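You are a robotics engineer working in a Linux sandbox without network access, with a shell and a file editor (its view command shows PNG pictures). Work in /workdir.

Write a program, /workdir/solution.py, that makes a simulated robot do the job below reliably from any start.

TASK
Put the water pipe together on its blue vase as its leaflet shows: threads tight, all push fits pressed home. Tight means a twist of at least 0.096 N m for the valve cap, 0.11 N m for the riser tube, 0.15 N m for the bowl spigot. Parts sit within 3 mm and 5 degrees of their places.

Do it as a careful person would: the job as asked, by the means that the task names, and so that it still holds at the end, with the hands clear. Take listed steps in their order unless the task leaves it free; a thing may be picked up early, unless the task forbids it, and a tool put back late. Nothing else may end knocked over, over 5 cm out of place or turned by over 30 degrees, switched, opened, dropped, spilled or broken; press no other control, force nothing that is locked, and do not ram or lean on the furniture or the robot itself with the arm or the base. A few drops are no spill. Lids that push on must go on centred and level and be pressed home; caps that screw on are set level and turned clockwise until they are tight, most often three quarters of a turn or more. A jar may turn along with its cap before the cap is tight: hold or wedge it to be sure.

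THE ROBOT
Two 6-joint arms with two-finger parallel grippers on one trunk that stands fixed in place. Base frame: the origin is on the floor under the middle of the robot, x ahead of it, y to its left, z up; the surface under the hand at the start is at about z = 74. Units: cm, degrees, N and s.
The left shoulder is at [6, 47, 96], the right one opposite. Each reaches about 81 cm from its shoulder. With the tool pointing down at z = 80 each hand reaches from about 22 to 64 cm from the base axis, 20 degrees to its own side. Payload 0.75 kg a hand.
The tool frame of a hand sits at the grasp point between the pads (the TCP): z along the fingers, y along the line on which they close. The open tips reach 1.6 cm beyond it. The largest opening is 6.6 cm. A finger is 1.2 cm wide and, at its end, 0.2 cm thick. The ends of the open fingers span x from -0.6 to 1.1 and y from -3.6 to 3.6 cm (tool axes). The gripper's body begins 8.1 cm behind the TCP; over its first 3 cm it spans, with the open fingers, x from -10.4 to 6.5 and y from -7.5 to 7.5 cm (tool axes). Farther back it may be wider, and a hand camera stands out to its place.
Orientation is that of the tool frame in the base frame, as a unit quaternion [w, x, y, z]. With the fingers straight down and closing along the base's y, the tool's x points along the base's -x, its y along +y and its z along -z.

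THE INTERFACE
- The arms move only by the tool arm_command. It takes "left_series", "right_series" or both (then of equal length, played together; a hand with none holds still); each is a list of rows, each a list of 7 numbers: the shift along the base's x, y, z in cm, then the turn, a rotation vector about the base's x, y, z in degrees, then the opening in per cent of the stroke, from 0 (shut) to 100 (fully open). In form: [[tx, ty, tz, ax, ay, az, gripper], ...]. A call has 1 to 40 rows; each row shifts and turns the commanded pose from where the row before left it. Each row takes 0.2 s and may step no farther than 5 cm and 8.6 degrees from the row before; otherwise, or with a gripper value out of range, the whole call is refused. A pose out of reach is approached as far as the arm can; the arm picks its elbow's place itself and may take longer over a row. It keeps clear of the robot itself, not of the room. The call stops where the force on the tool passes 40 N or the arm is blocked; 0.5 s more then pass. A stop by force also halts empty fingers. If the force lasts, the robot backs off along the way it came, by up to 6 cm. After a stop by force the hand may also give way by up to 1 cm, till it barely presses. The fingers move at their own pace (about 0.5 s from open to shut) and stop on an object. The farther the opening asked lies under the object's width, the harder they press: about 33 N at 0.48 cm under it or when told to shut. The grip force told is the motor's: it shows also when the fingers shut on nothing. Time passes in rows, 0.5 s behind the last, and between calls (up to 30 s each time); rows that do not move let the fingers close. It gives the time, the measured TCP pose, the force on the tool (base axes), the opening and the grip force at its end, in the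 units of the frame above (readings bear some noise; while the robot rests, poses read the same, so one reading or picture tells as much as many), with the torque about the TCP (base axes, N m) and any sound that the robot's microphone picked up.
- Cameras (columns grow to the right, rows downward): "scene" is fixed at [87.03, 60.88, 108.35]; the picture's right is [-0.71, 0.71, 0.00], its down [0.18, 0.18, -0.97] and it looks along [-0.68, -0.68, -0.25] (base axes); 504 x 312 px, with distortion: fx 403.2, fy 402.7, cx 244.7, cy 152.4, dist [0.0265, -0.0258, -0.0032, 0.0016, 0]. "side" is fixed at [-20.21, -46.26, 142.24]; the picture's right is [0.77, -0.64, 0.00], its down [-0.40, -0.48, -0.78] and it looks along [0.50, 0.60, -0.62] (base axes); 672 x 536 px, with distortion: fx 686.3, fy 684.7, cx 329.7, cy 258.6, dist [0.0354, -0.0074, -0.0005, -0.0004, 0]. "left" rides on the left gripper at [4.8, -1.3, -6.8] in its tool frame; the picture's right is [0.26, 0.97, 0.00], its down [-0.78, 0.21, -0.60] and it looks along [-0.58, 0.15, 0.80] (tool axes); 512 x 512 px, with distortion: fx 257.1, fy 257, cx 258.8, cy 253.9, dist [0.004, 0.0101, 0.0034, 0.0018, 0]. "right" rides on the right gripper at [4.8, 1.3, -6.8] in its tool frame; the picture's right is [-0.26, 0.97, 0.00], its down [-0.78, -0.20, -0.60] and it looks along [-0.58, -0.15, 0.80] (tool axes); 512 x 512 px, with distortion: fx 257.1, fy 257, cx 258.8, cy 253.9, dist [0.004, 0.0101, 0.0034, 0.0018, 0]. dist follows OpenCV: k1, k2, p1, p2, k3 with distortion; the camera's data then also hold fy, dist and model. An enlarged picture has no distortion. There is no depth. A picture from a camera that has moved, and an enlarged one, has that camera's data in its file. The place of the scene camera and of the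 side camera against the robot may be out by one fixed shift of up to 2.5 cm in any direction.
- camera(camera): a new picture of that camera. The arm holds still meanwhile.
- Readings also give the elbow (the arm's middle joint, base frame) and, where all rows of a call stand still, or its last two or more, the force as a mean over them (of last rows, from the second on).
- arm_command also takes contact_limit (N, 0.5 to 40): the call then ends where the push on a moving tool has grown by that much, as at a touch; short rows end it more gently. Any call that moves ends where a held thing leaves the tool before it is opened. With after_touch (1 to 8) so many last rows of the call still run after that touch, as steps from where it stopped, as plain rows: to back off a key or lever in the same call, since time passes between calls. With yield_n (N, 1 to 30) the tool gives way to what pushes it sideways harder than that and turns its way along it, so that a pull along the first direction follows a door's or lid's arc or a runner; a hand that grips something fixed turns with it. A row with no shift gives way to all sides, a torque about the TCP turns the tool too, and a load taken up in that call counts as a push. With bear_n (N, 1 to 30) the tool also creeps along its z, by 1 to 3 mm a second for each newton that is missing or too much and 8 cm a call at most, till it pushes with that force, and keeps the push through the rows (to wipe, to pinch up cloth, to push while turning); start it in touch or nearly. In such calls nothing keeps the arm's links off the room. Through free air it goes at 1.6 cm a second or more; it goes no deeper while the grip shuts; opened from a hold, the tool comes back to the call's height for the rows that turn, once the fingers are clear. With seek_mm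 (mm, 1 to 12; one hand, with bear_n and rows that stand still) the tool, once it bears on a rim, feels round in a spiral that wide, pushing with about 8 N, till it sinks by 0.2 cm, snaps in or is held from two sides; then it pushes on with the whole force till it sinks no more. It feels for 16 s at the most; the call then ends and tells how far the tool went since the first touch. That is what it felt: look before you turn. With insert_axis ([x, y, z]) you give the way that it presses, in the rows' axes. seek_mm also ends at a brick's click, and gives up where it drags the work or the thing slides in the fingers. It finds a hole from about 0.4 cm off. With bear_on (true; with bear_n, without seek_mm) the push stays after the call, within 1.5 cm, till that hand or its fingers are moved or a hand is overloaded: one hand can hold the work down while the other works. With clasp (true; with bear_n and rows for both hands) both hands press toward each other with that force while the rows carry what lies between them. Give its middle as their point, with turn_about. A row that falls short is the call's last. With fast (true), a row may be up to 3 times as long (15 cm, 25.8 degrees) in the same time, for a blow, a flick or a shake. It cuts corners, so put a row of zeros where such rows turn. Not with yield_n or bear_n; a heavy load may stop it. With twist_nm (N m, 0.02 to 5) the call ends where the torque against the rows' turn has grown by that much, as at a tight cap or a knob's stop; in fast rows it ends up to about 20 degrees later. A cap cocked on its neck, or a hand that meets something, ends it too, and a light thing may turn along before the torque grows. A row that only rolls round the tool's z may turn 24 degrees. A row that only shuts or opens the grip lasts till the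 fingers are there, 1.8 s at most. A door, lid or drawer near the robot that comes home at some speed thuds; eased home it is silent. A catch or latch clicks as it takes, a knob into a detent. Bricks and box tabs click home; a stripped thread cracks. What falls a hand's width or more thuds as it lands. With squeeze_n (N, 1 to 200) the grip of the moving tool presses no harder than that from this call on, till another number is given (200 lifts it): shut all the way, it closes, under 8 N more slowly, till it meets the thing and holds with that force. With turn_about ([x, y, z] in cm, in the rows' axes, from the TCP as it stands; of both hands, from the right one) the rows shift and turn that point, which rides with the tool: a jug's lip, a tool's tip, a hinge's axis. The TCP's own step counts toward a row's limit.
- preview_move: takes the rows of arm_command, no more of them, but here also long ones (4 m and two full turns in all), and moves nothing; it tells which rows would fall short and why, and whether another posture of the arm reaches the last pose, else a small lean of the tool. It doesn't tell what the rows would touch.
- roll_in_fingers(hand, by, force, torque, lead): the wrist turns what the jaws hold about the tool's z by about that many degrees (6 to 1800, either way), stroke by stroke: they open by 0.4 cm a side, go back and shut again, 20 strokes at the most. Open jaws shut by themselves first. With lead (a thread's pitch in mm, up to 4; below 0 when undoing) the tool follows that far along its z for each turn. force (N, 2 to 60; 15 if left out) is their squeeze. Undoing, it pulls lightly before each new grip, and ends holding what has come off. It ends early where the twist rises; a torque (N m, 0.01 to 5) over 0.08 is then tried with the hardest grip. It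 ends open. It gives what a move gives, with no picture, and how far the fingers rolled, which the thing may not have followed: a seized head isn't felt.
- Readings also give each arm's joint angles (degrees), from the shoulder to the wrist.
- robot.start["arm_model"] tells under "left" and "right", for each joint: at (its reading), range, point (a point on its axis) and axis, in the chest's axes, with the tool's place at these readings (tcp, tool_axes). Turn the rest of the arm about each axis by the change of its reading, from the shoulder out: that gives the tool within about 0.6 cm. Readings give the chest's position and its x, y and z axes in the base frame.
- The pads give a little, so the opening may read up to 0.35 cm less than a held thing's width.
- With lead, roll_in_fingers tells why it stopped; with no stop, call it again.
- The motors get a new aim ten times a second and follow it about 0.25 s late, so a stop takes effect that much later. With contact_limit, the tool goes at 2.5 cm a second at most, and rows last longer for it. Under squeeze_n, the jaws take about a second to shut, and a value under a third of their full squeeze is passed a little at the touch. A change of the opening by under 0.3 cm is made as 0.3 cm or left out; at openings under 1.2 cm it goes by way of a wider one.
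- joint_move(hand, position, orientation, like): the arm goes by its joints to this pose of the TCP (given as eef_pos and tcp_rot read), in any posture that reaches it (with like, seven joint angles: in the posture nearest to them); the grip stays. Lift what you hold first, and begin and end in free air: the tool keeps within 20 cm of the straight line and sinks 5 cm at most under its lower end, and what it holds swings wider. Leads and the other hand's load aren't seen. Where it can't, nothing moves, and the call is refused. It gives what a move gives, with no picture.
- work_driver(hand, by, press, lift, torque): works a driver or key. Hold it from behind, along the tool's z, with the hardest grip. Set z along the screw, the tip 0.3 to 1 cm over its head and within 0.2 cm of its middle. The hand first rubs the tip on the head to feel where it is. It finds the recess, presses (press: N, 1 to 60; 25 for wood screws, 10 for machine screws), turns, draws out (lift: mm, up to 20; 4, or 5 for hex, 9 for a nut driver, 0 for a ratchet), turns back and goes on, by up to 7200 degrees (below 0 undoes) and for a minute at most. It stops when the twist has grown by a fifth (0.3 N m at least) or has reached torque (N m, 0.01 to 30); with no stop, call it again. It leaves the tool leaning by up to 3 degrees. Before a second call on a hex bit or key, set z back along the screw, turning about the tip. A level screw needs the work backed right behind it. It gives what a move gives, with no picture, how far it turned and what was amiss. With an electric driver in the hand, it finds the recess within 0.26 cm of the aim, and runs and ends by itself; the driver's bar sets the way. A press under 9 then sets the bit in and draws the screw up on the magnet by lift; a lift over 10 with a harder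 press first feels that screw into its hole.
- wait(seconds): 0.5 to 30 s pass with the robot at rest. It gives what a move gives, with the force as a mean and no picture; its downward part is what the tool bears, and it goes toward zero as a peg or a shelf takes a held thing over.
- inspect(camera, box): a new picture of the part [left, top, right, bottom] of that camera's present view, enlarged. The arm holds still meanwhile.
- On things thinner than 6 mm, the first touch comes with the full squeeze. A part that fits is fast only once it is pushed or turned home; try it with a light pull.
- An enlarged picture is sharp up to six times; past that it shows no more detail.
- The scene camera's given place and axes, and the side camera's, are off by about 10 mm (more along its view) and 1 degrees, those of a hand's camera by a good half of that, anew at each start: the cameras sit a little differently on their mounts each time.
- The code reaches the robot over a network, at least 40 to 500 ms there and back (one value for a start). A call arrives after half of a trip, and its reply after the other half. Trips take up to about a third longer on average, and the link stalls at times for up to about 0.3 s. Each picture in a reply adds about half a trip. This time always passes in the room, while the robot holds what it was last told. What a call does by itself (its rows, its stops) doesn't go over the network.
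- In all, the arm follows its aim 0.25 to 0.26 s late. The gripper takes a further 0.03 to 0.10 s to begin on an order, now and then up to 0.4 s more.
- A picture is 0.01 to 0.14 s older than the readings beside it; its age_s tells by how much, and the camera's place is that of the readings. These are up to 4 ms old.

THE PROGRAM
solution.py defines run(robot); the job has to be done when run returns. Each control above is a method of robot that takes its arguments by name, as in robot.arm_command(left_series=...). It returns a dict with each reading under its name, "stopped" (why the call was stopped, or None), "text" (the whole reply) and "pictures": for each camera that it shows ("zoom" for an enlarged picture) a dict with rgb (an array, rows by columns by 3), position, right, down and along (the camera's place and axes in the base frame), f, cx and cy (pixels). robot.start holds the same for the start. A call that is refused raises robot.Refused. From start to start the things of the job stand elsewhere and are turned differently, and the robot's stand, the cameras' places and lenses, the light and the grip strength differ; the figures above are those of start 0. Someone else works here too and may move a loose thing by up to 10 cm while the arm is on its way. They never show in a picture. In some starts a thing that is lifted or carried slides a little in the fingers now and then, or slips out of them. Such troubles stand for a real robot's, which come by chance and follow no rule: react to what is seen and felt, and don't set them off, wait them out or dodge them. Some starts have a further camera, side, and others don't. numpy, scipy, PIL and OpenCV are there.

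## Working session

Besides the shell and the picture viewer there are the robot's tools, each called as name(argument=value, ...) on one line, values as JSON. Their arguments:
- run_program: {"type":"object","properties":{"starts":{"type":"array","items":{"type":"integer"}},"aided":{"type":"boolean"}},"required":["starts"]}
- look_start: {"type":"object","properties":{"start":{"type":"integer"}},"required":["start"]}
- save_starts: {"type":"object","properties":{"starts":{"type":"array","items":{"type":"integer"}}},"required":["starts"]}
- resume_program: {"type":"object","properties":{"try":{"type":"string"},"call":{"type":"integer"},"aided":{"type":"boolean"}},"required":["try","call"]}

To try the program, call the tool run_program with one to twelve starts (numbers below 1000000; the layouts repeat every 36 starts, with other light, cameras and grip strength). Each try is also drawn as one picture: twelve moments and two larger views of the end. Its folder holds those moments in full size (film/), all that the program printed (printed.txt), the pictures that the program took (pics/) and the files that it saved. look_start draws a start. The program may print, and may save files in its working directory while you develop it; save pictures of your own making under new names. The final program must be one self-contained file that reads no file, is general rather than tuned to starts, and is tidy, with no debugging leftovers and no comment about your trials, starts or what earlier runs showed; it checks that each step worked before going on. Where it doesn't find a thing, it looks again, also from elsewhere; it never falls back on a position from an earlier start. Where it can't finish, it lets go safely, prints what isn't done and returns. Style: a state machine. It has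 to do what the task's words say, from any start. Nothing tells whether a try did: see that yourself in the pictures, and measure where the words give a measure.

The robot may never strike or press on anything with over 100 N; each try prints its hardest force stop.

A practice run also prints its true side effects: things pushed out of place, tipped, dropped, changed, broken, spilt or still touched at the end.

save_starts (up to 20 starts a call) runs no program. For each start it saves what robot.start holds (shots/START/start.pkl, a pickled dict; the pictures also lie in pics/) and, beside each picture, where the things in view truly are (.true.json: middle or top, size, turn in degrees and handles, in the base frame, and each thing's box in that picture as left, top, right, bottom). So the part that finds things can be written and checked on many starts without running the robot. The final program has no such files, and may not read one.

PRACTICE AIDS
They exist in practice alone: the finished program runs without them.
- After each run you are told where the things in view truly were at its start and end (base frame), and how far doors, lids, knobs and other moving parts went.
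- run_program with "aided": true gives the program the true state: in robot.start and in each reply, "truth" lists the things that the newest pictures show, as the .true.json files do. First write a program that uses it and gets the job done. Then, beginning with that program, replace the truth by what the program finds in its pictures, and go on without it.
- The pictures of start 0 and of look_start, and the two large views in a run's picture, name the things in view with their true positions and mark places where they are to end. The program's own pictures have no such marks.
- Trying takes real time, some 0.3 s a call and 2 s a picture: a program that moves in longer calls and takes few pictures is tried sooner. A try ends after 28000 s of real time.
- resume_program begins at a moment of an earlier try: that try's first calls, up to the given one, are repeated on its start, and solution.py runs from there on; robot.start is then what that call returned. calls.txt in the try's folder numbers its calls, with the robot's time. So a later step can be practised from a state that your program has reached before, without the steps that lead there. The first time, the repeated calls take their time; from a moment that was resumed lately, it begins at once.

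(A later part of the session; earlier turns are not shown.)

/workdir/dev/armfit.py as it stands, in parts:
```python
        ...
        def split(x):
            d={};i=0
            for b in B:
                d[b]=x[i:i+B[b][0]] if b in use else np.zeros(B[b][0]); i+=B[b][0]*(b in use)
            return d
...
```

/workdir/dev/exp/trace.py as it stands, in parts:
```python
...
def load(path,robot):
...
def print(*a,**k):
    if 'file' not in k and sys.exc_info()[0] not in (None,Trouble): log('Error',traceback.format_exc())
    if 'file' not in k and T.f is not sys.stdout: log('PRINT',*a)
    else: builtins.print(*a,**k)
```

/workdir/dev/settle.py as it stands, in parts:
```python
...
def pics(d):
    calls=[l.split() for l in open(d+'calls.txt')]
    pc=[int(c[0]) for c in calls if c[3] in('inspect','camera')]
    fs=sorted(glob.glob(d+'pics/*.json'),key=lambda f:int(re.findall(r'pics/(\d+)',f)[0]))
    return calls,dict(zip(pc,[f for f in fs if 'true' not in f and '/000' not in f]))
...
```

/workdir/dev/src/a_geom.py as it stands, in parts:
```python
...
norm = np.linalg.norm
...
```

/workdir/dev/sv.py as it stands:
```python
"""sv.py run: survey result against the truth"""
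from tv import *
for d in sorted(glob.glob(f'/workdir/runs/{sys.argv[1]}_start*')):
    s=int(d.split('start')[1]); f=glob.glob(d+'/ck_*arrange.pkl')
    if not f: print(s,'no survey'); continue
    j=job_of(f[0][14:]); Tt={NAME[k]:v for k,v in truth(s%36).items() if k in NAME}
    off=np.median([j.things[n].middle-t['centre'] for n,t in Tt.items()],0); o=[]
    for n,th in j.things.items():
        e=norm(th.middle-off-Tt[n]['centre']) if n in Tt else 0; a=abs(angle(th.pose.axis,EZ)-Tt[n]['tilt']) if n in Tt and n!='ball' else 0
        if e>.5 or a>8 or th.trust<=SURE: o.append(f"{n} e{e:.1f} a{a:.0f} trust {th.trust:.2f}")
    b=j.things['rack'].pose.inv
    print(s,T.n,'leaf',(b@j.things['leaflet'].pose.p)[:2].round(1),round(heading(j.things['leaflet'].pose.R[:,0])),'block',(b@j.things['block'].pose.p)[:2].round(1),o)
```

```bash
cd /workdir/dev; cat rg sm; W=170 ./rg 042_start88 180 260 | grep -v "^[0-9]* *\(check\|fit\)" | head -90
```

```text
#!/bin/bash
# rg run from to: log lines of a call range
W=${W:-160} /workdir/dev/lg "$1" | awk -v a=$2 -v b=$3 '$1+0>=a && $1+0<=b'
#!/bin/bash
# sm run [pattern]: event summary
W=${W:-160} /workdir/dev/lg "$1" "${2:-.}" | grep "PRINT\|CONFIRM\|ERRAND\|HOLD\|IDLE\|STROKE [0-9].[0-9][0-9]\|TINT\|heard\|STOP\|Error\|File\|STATE \(fini\|give\|make\|offer\|set_\)" | sed -e 's/\[[^]]*\] F /F/' -e 's/ w [0-9. ]*{/ {/'
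180 r lid ok 0.74 0.99 0 [35.01 -23.95 75.63] t0.4 TRUE [34.7 -23.6 75.6] t0
180 STATE choose white seal 375s cpu 123 224M
180 STATE make_site white seal 375s cpu 123 224M
180 ERRAND right vase 4.51 [39. -11. 74.] [0. 9.4] tilts 24.3 24.0
180 STATE take white seal 375s cpu 125 224M
181 r 30 [47.67 -2.6 88.95] F [-4.1 -4.4 0.4] w 6.59 0.0 
182 r vase ok 0.57 0.75 2 [49.44 -1.66 79.27] t0.3 TRUE [49.1 -1.2 79.2] t0
183 r 8 [48.59 -2.45 86.52] F [-6.7 -5.9 0.7] w 6.59 0.0 miss [2. -2.2 -0.6]
184 r vase ok 0.55 0.74 0 [49.41 -1.7 79.26] t0.3 TRUE [49.1 -1.2 79.2] t0
185 r 6 [48.73 -1.61 85.05] F [-6.9 -6.7 1.2] w 6.59 0.0 miss [-0.4 1.6 -0.3]
186 r 5 [48.91 -1.61 84.56] F [-6.9 -6.7 1.3] w 6.59 0.0 miss [0. -0.3 0.4]
187 r 1 [48.95 -1.58 84.58] F [-6.7 -5.4 0.2] w 5.22 30.9 
188 r 7 [48.87 -1.62 88.39] F [1.2 0.5 -10.4] w 5.22 31.1 miss [-0.7 -0.4 -6.9]
189 r vase ok 0.56 0.7 0 [49.27 -1.83 83.14] t0.5 loc [4.15 -0.05 9.81] TRUE [49.0 -1.3 83.1] t0
189 STATE carry white seal 398s cpu 128 224M
189 ERRAND right vase 1.79 [39. -11. 74.] [-0.05 9.43] tilts 23.84 24.35
189 STATE set_down white seal 398s cpu 128 224M
190 r 19 [38.44 -11.24 88.98] F [6. 6.1 -7.7] w 5.22 30.5 
191 r vase ok 0.52 0.71 0 [38.74 -11.3 83.71] t0.4 loc [4.09 -0.03 9.86] TRUE [38.6 -10.9 83.6] t1
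192 r 8 [38.82 -11.06 85.56] F [0.9 1.9 -0.1] w 5.22 31.3 miss [3. 0.2 7.3]
193 r 5 [38.65 -11.05 85.19] F [-1.7 -5.1 5.1] w 5.18 30.1 miss [1.2 0.1 3.9]
194 r 4 [38.72 -11.06 85.21] F [-3.2 -5.8 9.9] w 5.18 30.3 miss [1.9 0.2 3.9]
195 r 4 [38.83 -10.93 85.22] F [-0.9 -4.8 13.4] w 5.18 30.2 miss [3.1 1.2 4.]
196 r 5 [38.93 -10.85 85.23] F [-4.8 -10.1 13.7] w 5.14 29.8 miss [4. 2. 4.2]
197 r 5 [38.77 -11.03 85.13] F [4.2 0.6 8.] w 5.14 29.7 miss [2.5 0.5 3.5]
198 r 8 [39.15 -10.95 84.98] F [-4.9 -9.5 21.9] w 5.14 28.7 miss [6.5 1.1 9.1]
199 r 1 [38.93 -10.91 84.08] F [-1. -5.4 15.1] w 6.4 5.5 
200 r 8 [37.04 -12.53 85.64] F [0. 0.6 0.9] w 6.22 0.2 STOP 5: the held thing left the tool 
200 PRINT In 'set_down': the right arm was stopped: STOP 5: the held thing left the tool.
200 STATE recover white seal 425s cpu 130 224M
201 r 1 [37.01 -12.58 85.6] F [-0.5 -0.4 0.4] w 6.59 0.0 
202 r 6 [36.96 -12.66 89.08] F [-0.1 -0.6 -4.] w 6.59 0.1 miss [-0.4 -0.9 -4.5]
202 STATE choose white seal 429s cpu 130 224M
202 STATE make_site white seal 429s cpu 130 224M
202 STATE arrange white seal 429s cpu 130 224M
202 STATE choose white seal 429s cpu 130 224M
202 STATE make_site white seal 429s cpu 130 224M
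202 ERRAND left orange seal 4.34 [33. 16. 74.3] [0. 1.6] tilts 11.93 12.0
202 STATE take white seal 429s cpu 131 224M
203 r 26 [27.36 -42.71 110.1] F [3.5 1.1 3.4] w 6.59 0.2 
204 l 35 [27.47 -8.27 81.51] F [-4. 8. 1.] w 3.81 0.2 
205 l orange seal ok 0.79 1.0 1 [27.04 -9.33 75.01] t0.2 TRUE [26.8 -9.2 75.0] t0
206 l 8 [26.81 -8.31 79.19] F [0.5 -0.9 1.9] w 3.81 0.2 miss [-0.8 1.8 1.9]
207 l orange seal ok 0.82 1.0 0 [27.02 -9.32 75.01] t0.3 TRUE [26.8 -9.2 75.0] t0
208 l 6 [26.8 -8.68 77.11] F [-2.5 10.4 2.3] w 3.81 0.1 miss [-0.7 1. -3.1]
209 l 4 [26.88 -8.89 76.82] F [-2.8 9.9 1.3] w 3.81 0.0 miss [-0.2 0.5 -0.1]
210 l 1 [26.91 -8.96 76.9] F [-3.6 10.7 1.5] w 2.07 2.2 
211 l 7 [26.9 -9.14 81.9] F [2.7 -6.2 -3.4] w 2.07 2.0 miss [-0.1 -2.1 4.9]
212 l orange seal False 0.35 0.81 -1 [27.03 -9.45 79.99] t0.8 loc [0.68 0. 2.83] TRUE [26.8 -9.4 80.0] t0
213 r 29 [32.1 -18.86 85.04] F [0.9 -0.1 1.7] w 6.59 0.2 
214 r orange seal ok 0.37 0.93 1 [27.12 -9.68 80.14] t2.6 loc [0.63 0.06 2.95] TRUE [26.8 -9.5 80.3] t0
214 STATE carry white seal 464s cpu 132 224M
214 ERRAND left orange seal 1.39 [33. 16. 74.3] [-0.04 1.78] tilts 12.39 12.06
214 STATE set_down white seal 464s cpu 133 224M
215 l 23 [32.28 16.32 82.37] F [3.9 -3.9 -2.7] w 2.07 2.4 
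216 l orange seal False 0.33 0.81 -1 [32.89 15.93 80.54] t0.1 loc [0.63 0.06 2.95] TRUE [32.2 16.2 80.5] t3
217 r 39 [30.77 5.49 85.9] F [-2.3 -3. 2.5] w 6.59 0.0 
218 r orange seal ok 0.53 0.84 2 [32.69 16.17 80.64] t4.5 loc [0.82 -0.1 2.84] TRUE [32.2 16.3 80.5] t2
219 l 10 [32.59 16.27 77.34] F [1.3 1.3 1.6] w 2.07 1.9 miss [1.3 -0.3 0.]
220 l 4 [32.58 16.3 76.81] F [1. 0.1 3.5] w 2.07 2.2 miss [1.2 -0.2 2.4]
221 l 1 [32.4 16.46 76.62] F [-1.1 2.3 2.2] w 3.18 0.1 
222 l 8 [31.91 17.25 80.52] F [2.8 -4.9 -3.3] w 3.18 0.0 miss [-1. 0.4 -0.]
223 l orange seal ok 0.81 1.0 1 [33.15 15.95 75.05] t0.2 TRUE [32.6 16.2 75.0] t0
223 STATE choose white seal 492s cpu 136 224M
223 STATE make_site white seal 492s cpu 136 224M
223 ERRAND right vase 2.22 [31. -11. 74.] [0. 9.4] tilts 0.0 0.0
223 STATE take white seal 492s cpu 136 224M
224 r 35 [40.09 -10.96 89.64] F [-4.1 -4.3 -0.5] w 6.59 0.0 
225 r vase False 0.24 1.0 -1 [39.7 -10.82 79.25] t0.0 TRUE [37.6 -11.8 79.9] t7
226 l 21 [35.21 -0.45 94.59] F [-2.8 5.1 0.3] w 6.59 0.1 
227 l vase ok 0.5 0.98 28 [38.03 -11.79 79.41] t6.3 TRUE [37.6 -11.8 79.9] t7
227 PRINT In 'take': the vase is not where it was.
227 STATE recover white seal 508s cpu 139 224M
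228 r 1 [40.19 -10.89 89.68] F [-2.9 -1.7 0.4] w 6.59 0.2 
229 r 2 [40.25 -10.84 89.56] F [2. 3.2 1.8] w 6.59 0.1 miss [0.6 0.6 -0.4]
229 STATE choose white seal 513s cpu 139 224M
229 STATE make_site white seal 513s cpu 139 224M
229 ERRAND right vase 3.1 [31. -11. 74.] [0. 9.4] tilts 6.3 0.0
229 STATE take white seal 513s cpu 140 224M
230 l 30 [27.67 43.15 111.] F [3. -1.2 2.2] w 6.59 0.0 
231 r 40 [37.97 -11.06 89.75] F [-2.4 -1.4 1.2] w 6.59 0.0 
232 r vase ok 0.62 1.0 13 [38.07 -12.03 79.62] t6.3 TRUE [37.6 -11.8 79.9] t7
233 r 8 [37.98 -11.33 87.28] F [1.2 0.8 1.3] w 6.59 0.0 miss [0.7 -0.1 0.3]
234 r vase ok 0.63 1.0 1 [38.03 -12.07 79.66] t6.3 TRUE [37.6 -11.8 79.9] t7
235 r 6 [37.7 -11.53 85.76] F [0.7 0.4 2.8] w 6.59 0.0 miss [-0.6 -0.4 0.3]
236 r 4 [37.71 -11.52 85.18] F [0.3 0. 1.8] w 6.59 0.2 miss [-0.2 -0. 0.4]
237 r 1 [37.72 -11.54 85.16] F [-0.2 -1.1 3.8] w 5.25 31.0 
238 r 7 [37.57 -11.65 89.34] F [0.7 0.1 -9.2] w 5.25 30.7 miss [-1.4 -1.2 -3.1]
239 r vase ok 0.56 0.98 0 [37.92 -12.43 84.] t7.3 loc [0.32 0.04 10.54] TRUE [37.4 -12.1 84.1] t8
239 STATE carry white seal 542s cpu 142 224M
```

```bash
cd /workdir/dev; ./sm 042_start88 | tail -42 | cut -c1-200; python3 tv.py 042_start88:180 042_start88:716
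```

```text
214 ERRAND left orange seal 1.39 [33. 16. 74.3] [-0.04 1.78] tilts 12.39 12.06
214 STATE set_down white seal 464s cpu 133 224M
223 STATE make_site white seal 492s cpu 136 224M
223 ERRAND right vase 2.22 [31. -11. 74.] [0. 9.4] tilts 0.0 0.0
227 PRINT In 'take': the vase is not where it was.
229 STATE make_site white seal 513s cpu 139 224M
229 ERRAND right vase 3.1 [31. -11. 74.] [0. 9.4] tilts 6.3 0.0
239 ERRAND right vase 1.01 [31. -11. 74.] [0.09 9.34] tilts 6.92 0.51
239 STATE set_down white seal 542s cpu 142 224M
247 STATE make_site white seal 562s cpu 144 224M
247 ERRAND right white seal 3.71 fit [2.18 2.15] tilts 0.07 0.16
256 ERRAND right white seal 2.04 fit [2.15 2.17] tilts 0.77 1.16
291 r 4 F[0.8 -1. 11.7] {'heard': 'snap'}
299 CONFIRM white seal False 0.14 0.11 0
302 CONFIRM white seal True 0.04 0.46 0
302 ERRAND left hub 9.81 fit [4.11 11.55] tilts 19.75 72.07
312 ERRAND left hub 4.21 fit [4.13 11.61] tilts 19.48 71.56
344 r 4 F[0.9 0.8 19.3] {'heard': 'snap'}
350 CONFIRM hub False 0.09 0.51 0
353 CONFIRM hub True 0.01 0.48 0
363 ERRAND left ball 8.64 fit [0. 0.8] tilts 35.88 36.06
380 ERRAND left ball 7.81 fit [-0.1 0.8] tilts 35.84 35.69
405 CONFIRM ball True 0.03 0.0 0
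405 ERRAND left black seal 5.09 fit [0. 1.6] tilts 24.09 23.94
414 ERRAND left black seal 3.51 fit [0.08 1.6] tilts 24.37 23.85
447 r 4 F[1.3 3.1 19.] {'heard': 'snap'}
467 CONFIRM black seal False 0.1 0.16 0
470 CONFIRM black seal True -0.17 0.25 0
470 ERRAND left valve cap 6.81 fit [0. 1.4] tilts 35.91 35.78
482 ERRAND left valve cap 3.85 fit [0.04 1.52] tilts 36.72 35.92
508 HOLD 3.78 [4.6 0. 9.7] [-0.95 0. -0.31] 22
586 r 3 F[-0.8 -1.9 -0.9] w 0.0 24.0 STOP 3: the held thing left the tool 
686 PRINT The valve cap took a twist of 0.23 N m.
691 CONFIRM valve cap True -0.04 2.46 0
716 PRINT In 'choose': no way was found to bring the hose spigot to its place.
734 PRINT In 'choose': no way was found to bring the hose spigot to its place.
747 PRINT In 'choose': no way was found to bring the hose spigot to its place.
821 PRINT In 'choose': no way was found to bring the hose spigot to its place.
834 PRINT In 'choose': no way was found to bring the hose spigot to its place.
834 STATE give_up hose spigot 1847s cpu 368 276M
834 STATE finish hose spigot 1847s cpu 368 276M
836 PRINT Not done: hose spigot riser collar bead dish bowl spigot orange seal head lid
```

View /tmp/t.png

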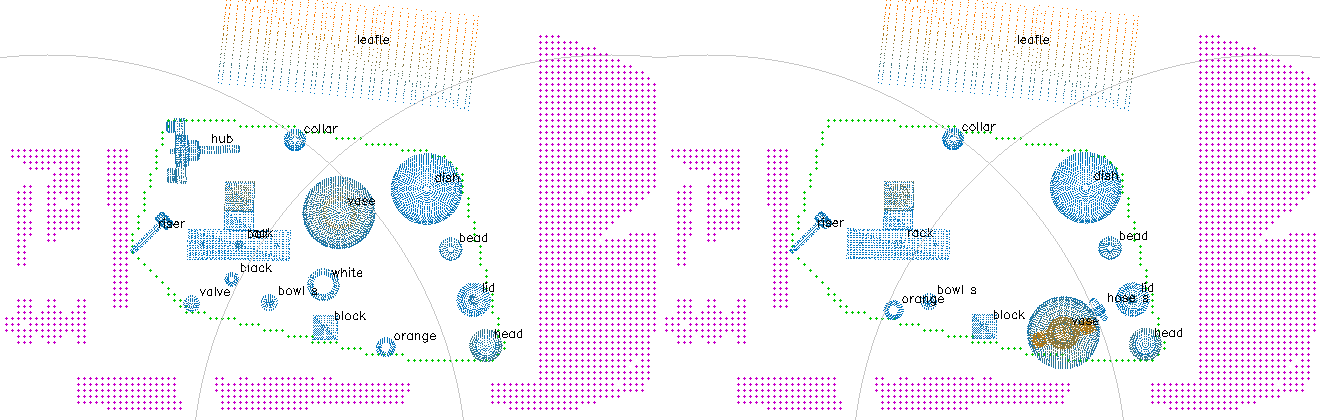

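```bash
cd /workdir/dev; python3 sv.py 042 | cut -c1-200; W=170 ./rg 042_start88 0 172 | grep -i "hose\|STATE\|^[0-9]* [lr] [0-9]" | cut -c1-150 | head -70; ls ../runs/042_start88/ | grep fit_0[01] | grep -i "hose\|riser\|found" | head -50
```

```text
100 161 leaf [70.  5.] -2 block [43.4 25.7] ['rack e0.0 a0 trust 0.00', 'block e0.0 a0 trust -0.00']
102 149 leaf [ 29.9 -21.5] 4 block [-13.5 -14.5] ['white seal e1.1 a0 trust 1.91', 'hub e1.1 a1 trust 0.47', 'ball e0.7 a0 trust 1.31', 'black seal e0.8 a0 trust 0.96', 'valve cap e0.8 a0 trust 1.28',
75 101 leaf [ 34.1 -11.2] -4 block [-13.5 -14.6] []
81 99 leaf [ 26.1 -10.7] 4 block [-13.6 -14.6] ['dish e0.6 a0 trust 1.13', 'bowl spigot e0.5 a0 trust 0.79', 'head e0.5 a0 trust 0.46']
87 136 leaf [ 33.1 -13.6] 2 block [-13.5 -14.5] []
88 164 leaf [ 32.3 -17.8] -6 block [-13.5 -14.5] ['hose spigot e82.3 a90 trust 0.00']
90 104 leaf [ 30.5 -20.9] 0 block [-13.5 -14.6] ['white seal e0.6 a0 trust 1.57', 'hub e1.5 a0 trust 0.56', 'ball e0.9 a0 trust 1.09', 'black seal e1.4 a0 trust 1.31', 'valve cap e0.9 a0 trust 0.80', 
91 187 leaf [ 33.8 -19.1] -4 block [-13.6 -14.5] ['vase e0.5 a0 trust 1.20', 'white seal e99.0 a0 trust 0.00', 'hub e0.9 a0 trust 0.55', 'ball e0.7 a0 trust 2.11', 'valve cap e0.6 a0 trust 1.33', 'hos
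96 101 leaf [ 32.2 -25.5] 0 block [-13.4 -14.4] []
98 115 leaf [ 31.6 -25. ] 0 block [-13.5 -14.5] ['hub e0.8 a1 trust 0.59', 'ball e0.5 a0 trust 1.27', 'valve cap e0.6 a0 trust 0.47', 'riser e0.5 a0 trust 0.53', 'bowl spigot e0.5 a0 trust 0.93']
99 93 leaf [ 31.5 -10.4] -4 block [-13.6 -14.5] ['white seal e0.5 a0 trust 0.56', 'hub e0.5 a0 trust 0.51']
0 STATE survey white seal 0s cpu 1 99M
1 l 1 [32.29 14.47 99.85] F [-1.3 2.7 -0.6] w 3.0 0.0 
3 l 1 [32.29 14.48 99.86] F [-2.3 2.4 -0.7] w 6.59 0.1 
5 r 1 [37.53 -18.04 97.5] F [-0.2 -0.1 -0.3] w 3.0 0.0 
7 r 1 [37.55 -17.98 97.49] F [-0.1 0.3 0.] w 6.59 0.1 
9 l 23 [27.85 43.32 110.7] F [1.9 -0.9 2.] w 6.59 0.1 
10 r 18 [38.33 -6.36 96.66] F [-4.1 -4.5 -1.9] w 6.59 0.1 
34 r 28 [27.64 -42.65 110.89] F [3.8 2.1 3.2] w 6.59 0.0 
35 l 22 [36.56 24.3 96.82] F [-4.4 3.8 0.] w 6.59 0.1 
49 l 20 [44.13 16.64 96.27] F [-4.6 4.2 -0.7] w 6.59 0.1 
60 l 18 [52.58 22.93 96.2] F [-6.4 4.4 -1.] w 6.59 0.0 
66 l 25 [27.74 43.16 111.04] F [3.2 -1.6 1.5] w 6.59 0.0 
67 r 25 [46.63 -17.97 94.37] F [-4.3 -2.3 -0.2] w 6.59 0.1 
73 r 20 [40.26 -25.28 97.39] F [0.6 0.2 -3.5] w 6.59 0.0 
82 r 23 [27.71 -43.02 110.66] F [2.5 0.9 1.5] w 6.59 0.0 
83 l 25 [43.45 14.21 94.23] F [-4. 3.1 0.6] w 6.59 0.1 
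90 l 24 [29.66 25.11 96.21] F [0.3 -0.1 -2.6] w 6.59 0.0 
99 r 21 [27.3 -26.68 97.74] F [0.8 -0.2 0.7] w 6.59 0.1 
108 l 20 [40.24 17.42 96.93] F [-4.2 4.5 -0.4] w 6.59 0.0 
116 l 28 [27.73 43.33 111.01] F [4.3 -0.6 2.4] w 6.59 0.1 
117 r 20 [36.14 -13.47 95.25] F [-3.9 -3.3 -0.5] w 6.59 0.2 
126 r 21 [46.28 -9.17 95.] F [-5.7 -3.8 -0.9] w 6.59 0.0 
132 l 21 [37.7 53.14 97.44] F [-4. -1.6 -1.] w 6.59 0.1 
143 r 27 [27.14 -43.18 110.94] F [3.1 0.6 2.3] w 6.59 0.1 
144 l 24 [44.53 22.96 96.65] F [-5.9 3.1 -0.9] w 6.59 0.0 
150 l 23 [53.64 25.04 96.69] F [-7.1 2.8 -1.3] w 6.59 0.1 
157 l 23 [43.26 15.06 94.62] F [-6.1 3.6 -0.8] w 6.59 0.1 
162 l 31 [27.59 43.15 111.1] F [2.4 -1.1 2.2] w 6.59 0.0 
163 r 34 [30.64 -1.4 101.68] F [-0.2 -6.9 0.2] w 6.59 0.1 
164 STATE arrange white seal 336s cpu 117 224M
164 STATE choose white seal 336s cpu 117 224M
164 STATE make_site white seal 336s cpu 117 224M
164 STATE take white seal 336s cpu 122 224M
165 r 26 [35.3 -8.35 82.88] F [0.4 -1.3 2.1] w 3.29 0.0 
167 r 8 [34.69 -8.26 80.27] F [0.4 0.5 2.3] w 3.29 0.1 miss [0.2 1. 1.]
169 r 5 [34.61 -8.34 78.51] F [-0.2 0.1 2.4] w 3.29 0.0 miss [-0.6 0.1 -0.7]
170 r 4 [34.56 -8.41 77.93] F [-0.4 0.1 1.9] w 3.29 0.1 miss [-1.1 -0.6 -0.5]
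171 r 1 [34.58 -8.41 77.92] F [1.2 1.3 4.8] w 1.55 30.8 
172 r 7 [34.5 -8.53 82.46] F [-0.2 0.6 -3.3] w 1.55 31.2 miss [-0.8 -1.6 0.4]
fit_0014_0001_found_vase.jpg
fit_0015_0002_found_bowl_spigot.jpg
fit_0017_0003_found_orange_seal.jpg
fit_0018_0004_found_rack.jpg
fit_0022_0005_found_white_seal.jpg
fit_0024_0006_found_lid.jpg
fit_0030_0007_found_black_seal.jpg
fit_0039_0008_found_valve_cap.jpg
fit_0040_0009_found_ball.jpg
fit_0041_0010_found_block.jpg
fit_0053_0011_found_collar.jpg
fit_0055_0012_found_hub.jpg
fit_0058_0013_found_riser.jpg
fit_0077_0014_found_bead.jpg
fit_0081_0015_found_dish.jpg
fit_0103_0016_found_head.jpg
```

```bash
cd /workdir/dev; ls *.py; sed -n 1,25p settle.py; ls ../runs/042_start88/pics | head -8; cat ../runs/042_start88/pics/$(ls ../runs/042_start88/pics | grep zoom.json | head -1); cat ck.py | head -30; sed -n 1,75p src/c_parts.py | grep -n "PAINT" 
```

```text
armerr.py
armfit.py
calfinger.py
calgen.py
calrack.py
calshape.py
ck.py
dry.py
dry36.py
ed.py
fake.py
lib.py
mont.py
mv.py
settle.py
shots.py
sv.py
t_ekf.py
t_plan.py
t_scan.py
tv.py
upto.py
vl.py
why.py
import json,glob,re,sys,numpy as np,cv2,pickle
np.set_printoptions(precision=2,suppress=True,linewidth=200)
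def pics(d):
    calls=[l.split() for l in open(d+'calls.txt')]
    pc=[int(c[0]) for c in calls if c[3] in('inspect','camera')]
    fs=sorted(glob.glob(d+'pics/*.json'),key=lambda f:int(re.findall(r'pics/(\d+)',f)[0]))
    return calls,dict(zip(pc,[f for f in fs if 'true' not in f and '/000' not in f]))
if __name__=='__main__':
  for run in sys.argv[1:]:
    d=f'../runs/{run}/'; calls,P=pics(d); out=[]
    for n in P:
        if n+1 in P and n-1 not in P and n>3:
            a,b=(json.load(open(P[k])) for k in(n,n+1))
            if np.linalg.norm(np.subtract(a['position'],b['position']))>2 or 'zoom' not in P[n] or 'zoom' not in P[n+1]: continue
            A,B=(cv2.imread(P[k][:-4]+'png',0).astype(np.float32) for k in(n,n+1))
            if a['f']>b['f']: continue
            s=a['f']/b['f']; M=np.array([[s,0,a['cx']-s*b['cx']],[0,s,a['cy']-s*b['cy']]])
            W=cv2.warpAffine(A,M,B.shape[::-1],flags=cv2.WARP_INVERSE_MAP|cv2.INTER_CUBIC)
            if (W==0).mean()>.3: continue
            (dx,dy),q=cv2.phaseCorrelate(W,B,cv2.createHanningWindow(B.shape[::-1],cv2.CV_32F))
            da=np.subtract(b['along'],a['along']); rd=-np.degrees([da@a['right'],da@a['down']])
            out.append((n,float(calls[n-2][1])-float(calls[n-3][1]),a['age_s'],*np.degrees([dx/b['f'],dy/b['f']]),*rd,q))
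    out=np.array(out); e=np.linalg.norm(out[:,3:5]-out[:,5:7],axis=1)
    print(run,len(out),'median',np.median(e)); print(out[np.argsort(-e)[:8]])
000_left.json
000_left.png
000_right.json
000_right.png
000_scene.json
000_scene.png
000_side.json
000_side.png
{"position": [27.67, 13.15, 106.66], "right": [-0.257, 0.9662, 0.0199], "down": [0.7839, 0.1963, 0.5891], "along": [0.5653, 0.167, -0.8078], "f": 470.9, "cx": 254.6, "cy": 246.2, "age_s": 0.03}import glob,os,sys,time
os.environ.setdefault('OPENBLAS_NUM_THREADS','1')
for _f in sorted(glob.glob('/workdir/dev/src/*.py'))+['/workdir/dev/exp/trace.py']: exec(compile(open(_f).read(),_f,'exec'))
T.f=sys.stdout
def job_of(p): return load('/workdir/runs/'+p,None)[0]
import json
def load_pic(path):
    p=json.load(open(path[:-4]+'.json')); p={k:(np.array(v) if isinstance(v,list) else v) for k,v in p.items()}
    p['rgb']=cv2.imread(path)[...,::-1].copy(); return p
def shot_of(job,hand,path):
    class R:
        def inspect(s,**k): return {'pictures':{'zoom':load_pic('/workdir/runs/'+path)}}
    arm=job.arms[hand]; arm.robot=R(); v=View.of(load_pic('/workdir/runs/'+path)); t=v.pose@arm.tool.mount.inv
    arm.tool.follow(arm.model.inverse(t.R,t.p)[0]); return Shot(job.world,arm,[0])
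def draw(view,shape,pose,im=None,col=(0,255,0),blockers=()):
    if im is None: im=view.rgb.copy()
    for u,v in Outline(view,shape,pose,blockers,5).uv: cv2.circle(im,(int(u*16),int(v*16)),12,col,-1,cv2.LINE_AA,4)
    return im
56:PAINTS = {
69:PAINT = {name: paint for paint, (*_, names) in PAINTS.items() for name in names}
73:    low, high = np.array(PAINTS[paint][:3]).T
```

```bash
cd /workdir/dev; sed -n 60,108p src/c_parts.py; cat exp/trace.py
```

```text
    "green": ((120, 165), (0.2, 1.0), (0.2, 3.0), ["bead"]),
    "orange": ((17, 25), (0.58, 1.0), (0.25, 3.0), ["orange seal"]),
    "red": ((-8, 10), (0.5, 1.0), (0.3, 3.0), ["ball"]),
    "brass": ((33, 55), (0.3, 1.0), (0.25, 3.0), ["collar", "bowl spigot", "valve cap"]),
    "white": ((-60, 300), (0.0, 0.22), (0.45, 4.0), ["white seal"]),
    "paper": ((-60, 300), (0.0, 0.25), (1.1, 9.0), []),
    "steel": ((-60, 300), (0.0, 0.14), (0.0, 4.0), ["dish", "hub", "lid", "riser", "hose spigot"]),
    "black": ((-60, 300), (0.0, 0.25), (0.0, 0.5), ["black seal"]),
}
PAINT = {name: paint for paint, (*_, names) in PAINTS.items() for name in names}


def painted(colour, paint):
    low, high = np.array(PAINTS[paint][:3]).T
    return ((colour >= low) & (colour <= high)).all(-1)


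@functools.lru_cache(None)
def rests(name):
    """The ways in which a thing can rest on the table, as poses with its middle above the origin."""
    shape = SHAPES[name]
    points = shape.surface(0.1 if shape.radius < 5 else 0.25)[0]
    leans = [np.eye(3)]
    if name == "hub":
        leans += [rot(EY * 90) @ rot(EZ * spin) for spin in (90, 73, 107)] + [rot(EY * 180)]
        leans += [rot(EY * 138) @ rot(EZ * 90)]
    elif name not in FIXTURES + ("ball", "vase"):
        corners = np.vstack([shape.solids[0].profile, shape.solids[0].profile * [-1, 1]])
        hull, weight = ConvexHull(corners), np.array([0, points[:, 2].mean()])
        for (a, b), (nr, nz, _) in zip(corners[hull.simplices], hull.equations):
            if nr > -1e-6 and nz > -0.99 and norm(b - a) > 0.6 and -0.3 < unit(b - a) @ (weight - a) < norm(b - a) + 0.3:
                leans.append(swing([nr, 0, nz], -EZ))
    return [Pose(R, [*-(R @ shape.middle)[:2], TABLE - (points @ R[2]).min()]) for R in leans]


@functools.lru_cache(40)
def fingers(width):
    """The fingers at this opening, in the tool's frame: their wedge-shaped ends, and their roots."""
    tip = [(x, y, TIP) for x in (-0.16, 0.82) for y in (0, 0.155)]
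    waist = [(-1.85, 0.46, -3.07), (-1.95, 2.22, -3.07), (1.74, 0.51, -3.07), (1.74, 2.24, -3.07)]
    root = [(x, y, z) for x, z in [(-1.9, -2.9), (1.75, -2.9), (2.4, -3.9), (2.7, -4.7), (-2.7, -5.3), (2.1, -7.3),
                                   (-2.1, -7.3)] for y in (0.25 - 0.07 * z, 2.5 if z < -3 else 2.2)]
    return [Shape(*(Hull([(x, side * (width / 2 + y), z) for x, y, z in corners], crease=179) for side in (1, -1)))
            for corners in (tip + waist, root)]


RAIL = block((-2.4, 2.4), (-7.5, 7.5), (-9.7, -7.3))
HAND = Shape(RAIL, block((-3.2, 2.6), (-3, 3), (-22, -9.7)), block((-10.4, -3.2), (-2.2, 2.2), (-14.2, -10)),
             block((2.4, 6.5), (-2.3, 2.3), (-8.8, -6.3)))


# ---- development tracing (not part of the final program)
import resource, pickle, time, os, sys, traceback
cv2.setNumThreads(1); resource.setrlimit(resource.RLIMIT_CPU,(1200,1200))
np.set_printoptions(precision=2,suppress=True,linewidth=220)
NAME={'water pipe vase':'vase','large white seal':'white seal','water pipe hub':'hub','valve ball':'ball','small black seal':'black seal','valve cap':'valve cap','hose spigot':'hose spigot','riser tube':'riser','brass collar':'collar','green stem bead':'bead','coal dish':'dish','bowl spigot':'bowl spigot','orange bowl seal':'orange seal','clay pipe head':'head','coal lid':'lid'}
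J=[None]
class T: noise=0; pipe=[]; f=None; n=0; t=0; truth={}; fresh={}; pics=0; last=None
def log(*a):
    if T.f is None: T.f=open('log.txt','w')
    print(T.n,*[round(float(x),2) if isinstance(x,(float,np.floating)) else x for x in a],file=T.f,flush=True)
USUAL=('eef_pos','tcp_rot','force','torque','width','angles','elbow','chest','time','text','pictures','truth','stopped','joints allow','stops so far')
class Spy:
    def __init__(s,robot): s.robot=robot; s.start=robot.start; s.Refused=robot.Refused
    def __getattr__(s,name):
        def call(**k):
            r=getattr(s.robot,name)(**k); T.n+=1; T.t=r.get('time',T.t)
            if r.get('truth'): T.fresh={NAME[t['name']]:t for t in r['truth'] if t['name'] in NAME}; T.truth.update(T.fresh)
            if name not in('camera','inspect'):
                T.last=r; h=k.get('hand') or ('left' if 'left_series' in k else 'right')
                log('   .',name[:4],h[0],len(k.get(h+'_series',[])),{a:b for a,b in k.items() if 'series' not in a and a!='hand'} or '',np.array(r[h+'_eef_pos']),'F',np.array(r[h+'_force']),'Mz',r[h+'_wrist_torque'][2],'w',r[h+'_width'],r[h+'_grip_force'],r['stopped'] or '',{a:b for a,b in r.items() if not any(u in a for u in USUAL)} or '')
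            if r.get('heard'): T.noise=2
            if T.noise and name in('camera','inspect') and T.fresh: T.noise-=1; log('  Z',*[f"{n[:5]} {t['foot_top_z'][0]}/{t['centre'][2]}/{t['foot_top_z'][1]}" for n,t in T.fresh.items() if t['centre'][2]>82])
            return r
        return call
def overlay(fit,text,size=300):
    view,shape,pose=fit.view,fit.shape,fit.pose
    uv=view.project(pose@shape.corners); lo,hi=np.maximum(uv.min(0),0),np.minimum(uv.max(0),view.size); s=max((hi-lo).max()*1.3,20); c=(lo+hi)/2; k=size/s
    M=np.array([[k,0,size/2-k*c[0]],[0,k,size/2-k*c[1]]]); im=cv2.warpAffine(view.rgb,M,(size,size),flags=cv2.INTER_CUBIC)
    if hasattr(fit,'agreement') and len(fit.agreement)==len(fit.outline.uv):
        for (u,v),a in zip(fit.outline.uv*k+M[:,2],fit.agreement): cv2.circle(im,(int(u*16),int(v*16)),10,(0,255,0) if a>.35 else (255,0,0),-1,cv2.LINE_AA,4)
    im=np.ascontiguousarray(im[::-1,::-1,::-1]); cv2.putText(im,text,(3,14),0,.45,(0,255,255),1)
    T.pics+=1; cv2.imwrite(f'fit_{T.n:04d}_{T.pics:04d}_{text.split(":")[0].replace(" ","_")}.jpg',im)
def after(cls,name):
    def wrap_(hook):
        old=getattr(cls,name)
        def new(*a,**k): r=old(*a,**k); hook(r,*a,**k); return r
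        new.__name__=name; setattr(cls,name,new)
    return wrap_
def told(th):
    t=T.fresh.get(th.name)
    return f"{th.middle} t{angle(th.pose.axis,EZ):.1f}"+(f" loc {th.local.p}" if th.parent else '')+(f" TRUE {t['centre']} t{t['tilt']} y{t['yaw']:.0f}" if t else '')
@after(Shot,'match')
def _(fit,shot,frame,shape,*a):
    if not a: T.fit=fit
@after(World,'check')
def _(r,world,shot,th,*a,**k):
    f=r or T.fit
    if f is not T.fit: log('  MOVED',th.name,T.fit.score)
    if r is None and f.share<.15: return
    if th.base.name=='vase' and th is not J[0].newest and r is not False and sys._getframe(2).f_code.co_name in('<listcomp>','look_at_pipe'):
        T.pipe.append(f"{th.name[:3]}{'' if r else '?'}{int(f.score*100)}"+(f"!{f.surprise:.0f}" if getattr(f,'surprise',0)>8 else '')); return
    if T.pipe:
        h=world.things['hub']; h=h if h.parent and h is not J[0].newest else world.things['vase']; t=T.fresh.get(h.name) or T.fresh.get('vase')
        log('  pipe',*T.pipe,h.middle[:2],f"{heading(h.pose.R[:,0]):.0f}",*((t['centre'],t['yaw'],f"t{t['tilt']}") if t else ())); T.pipe=[]
    if not QUIET[0] or r is False: 
        log('  check',shot.arm.hand[0],th.name,'ok' if r else r,f.score,f.share,round(getattr(f,'surprise',-1)),told(th)); overlay(f,f'{th.name}: {T.n} {f.score:.2f} {"ok" if r else r}')
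QUIET=[0]
_review=World.review
def review(w,s): QUIET[0]=1; _review(w,s); QUIET[0]=0
World.review=review
@after(World,'admit')
def _(r,world,shot,th,fit): log('  FOUND',shot.arm.hand[0],th.name,fit.score,'weak',fit.weakest(),told(th)); overlay(fit,f'found {th.name}: {T.n} {fit.score:.2f}')
@after(Planner,'turning')
def _(r,job,step):
    if r[2]: log('HOLD',r[2].cost,r[2].grip.pose@PINCH,r[2].grip.pose.axis,len(r[1]))
@after(Job,'in_place')
def _(r,job,step,arm): log('CONFIRM',step.name,bool(r),job.height(step),angle(job.things[step.name].local.axis,EZ),job.unsnapped())
@after(Shot,'sheet')
def _(r,shot): log('  sheet',r[0],r[1].p,heading(r[1].R[:,0]))
class Saver(pickle.Pickler):
    def persistent_id(s,o):
        if isinstance(o,Spy): return ('robot',0)
        if isinstance(o,type) and globals().get(o.__name__) is o: return ('cls',o.__name__)
        if isinstance(o,Shape): return ('shape',[k for k in SHAPES if SHAPES[k] is o][0])
        if isinstance(o,Step): return ('step',STEPS.index(o))
def save(job,state):
    with open(f'ck_{T.n:04d}_{state}.pkl','wb') as f: Saver(f).dump((job,state,T.n))
def load(path,robot):
    class L(pickle.Unpickler):
        def find_class(s,m,n): return getattr(robot,'Refused',Trouble) if n=='Refused' else super().find_class(m,n)
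        def persistent_load(s,i): return {'robot':lambda k:robot,'cls':globals().get,'shape':SHAPES.get,'step':STEPS.__getitem__}[i[0]](i[1])
    job,state,T.n=L(open(path,'rb')).load()
    for k,v in dict(mishaps=(Trouble,),ready=job.__dict__.get('site') is None,states=0,bumps=[],pressed=[],mended=job.world.sounds['pop'],checks=collections.Counter()).items(): job.__dict__.setdefault(k,v)
    if job.__dict__.get('site') is None: job.site=job.things['vase'].pose.p
    if not hasattr(job.world,'sounds'):
        done=[s for s in STEPS if s not in job.todo]; job.presses=0; job.target=None; job.worker=job.arms[0]
        job.world.sounds=job.arms[0].sounds=job.arms[1].sounds=collections.Counter(snap=sum(bool(s.press) for s in done))
        for s in done: job.attach(s,0,.015,.25)
        if done: job.things['vase'].jostle(.5)
    return job,state
@after(Arm,'glide')
def _(r,arm,pose,*a,**k):
  if T.f is not sys.stdout: T.f.seek(T.f.tell()-1); print(' miss',(10*(arm.tool.pose@PINCH-pose@PINCH)).round(1),file=T.f)
def traced(job,state,stop=None):
    J[0]=job
    while state:
        log('STATE',state.__name__,job.todo[0].name if job.todo else '',f'{T.t:.0f}s cpu {time.process_time():.0f} {resource.getrusage(0).ru_maxrss>>10}M'); save(job,state.__name__)
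        if stop and stop(job,state.__name__): return
        try: state=job.attempt(state)
        except Exception: log(traceback.format_exc()); return
        e=job.errand
        if state and state.__name__ in('take','offer','fit','set_down','tug') and e and e.cost<np.inf: log('ERRAND',e.arm.hand,e.thing.name,e.cost,'fit' if job.arrive.__name__=='fit' and not e.onward else e.goal.p,(e.grip.pose@PINCH)[::2],'tilts',angle((e.start@e.grip.pose).axis,-EZ),angle((e.goal@e.grip.pose).axis,-EZ))
def begin(robot,ck=None,stop=None):
    robot=Spy(robot)
    if ck: job,state=load('/workdir/runs/'+ck,robot); job.robot=robot
    else:
        job,state=Job(robot),'survey'
        for a in job.arms: a.lens.rgb=None
    return job,getattr(job,state)
_play=Arm.play
def play(arm,aims,pace,**k):
    a,m,t=arm.aim.copy(),arm.tool.motors.copy(),T.t; r=_play(arm,aims,pace,**k)
    with open('moves.pk','ab') as f: pickle.dump((T.n,arm.hand,t,T.t,a,np.array(aims),m,arm.tool.motors.copy(),arm.sense.copy(),arm.lag(m),arm.lag(arm.tool.motors),sys._getframe(1).f_code.co_name,sys._getframe(1).f_locals.get('free')),f)
    return r
Arm.play=play
Arm.steadies=False; Arm.failures=[]; Job.tries=Job.carries=0
import builtins
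def print(*a,**k):
    if 'file' not in k and sys.exc_info()[0] not in (None,Trouble): log('Error',traceback.format_exc())
    if 'file' not in k and T.f is not sys.stdout: log('PRINT',*a)
    else: builtins.print(*a,**k)
```

```bash
cd /workdir/dev; cat > wh.py <<'E'
"""wh.py run x y z lo hi [radius]: crops of the pictures that show a point -> /tmp/t.png"""
import sys,json,numpy as np,cv2
from settle import pics
d=f'/workdir/runs/{sys.argv[1]}/'; p=np.array(sys.argv[2:5],float); lo,hi=map(int,sys.argv[5:7]); r=float(sys.argv[7]) if len(sys.argv)>7 else 6
calls,P=pics(d); ims=[]
for n,f in P.items():
    if not lo<=n<=hi: continue
    c=json.load(open(f)); v=p-c['position']; z=v@c['along']
    if z<2: continue
    u,w=c['cx']+c['f']*(v@c['right'])/z,c['cy']+c['f']*(v@c['down'])/z; im=cv2.imread(f[:-4]+'png')
    if not(0<u<im.shape[1] and 0<w<im.shape[0]): continue
    k=100/(c['f']*r/z); o=cv2.warpAffine(im,np.array([[-k,0,100+k*u],[0,-k,100+k*w]]),(200,200),flags=cv2.INTER_CUBIC)
    cv2.putText(o,f"{n} {f.split('/')[-1][:4]} d{np.linalg.norm(v):.0f}",(2,12),0,.42,(0,255,255),1); ims.append(o)
print(len(ims)); ims=[ims[i] for i in np.unique(np.linspace(0,len(ims)-1,min(len(ims),18)).round().astype(int))]
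ims+=[np.zeros_like(ims[0])]*(-len(ims)%6); cv2.imwrite('/tmp/t.png',np.vstack([np.hstack(ims[i:i+6]) for i in range(0,len(ims),6)]))
E
python3 wh.py 042_start88 34.1 -15.8 74.9 0 164
```

```text
26
```

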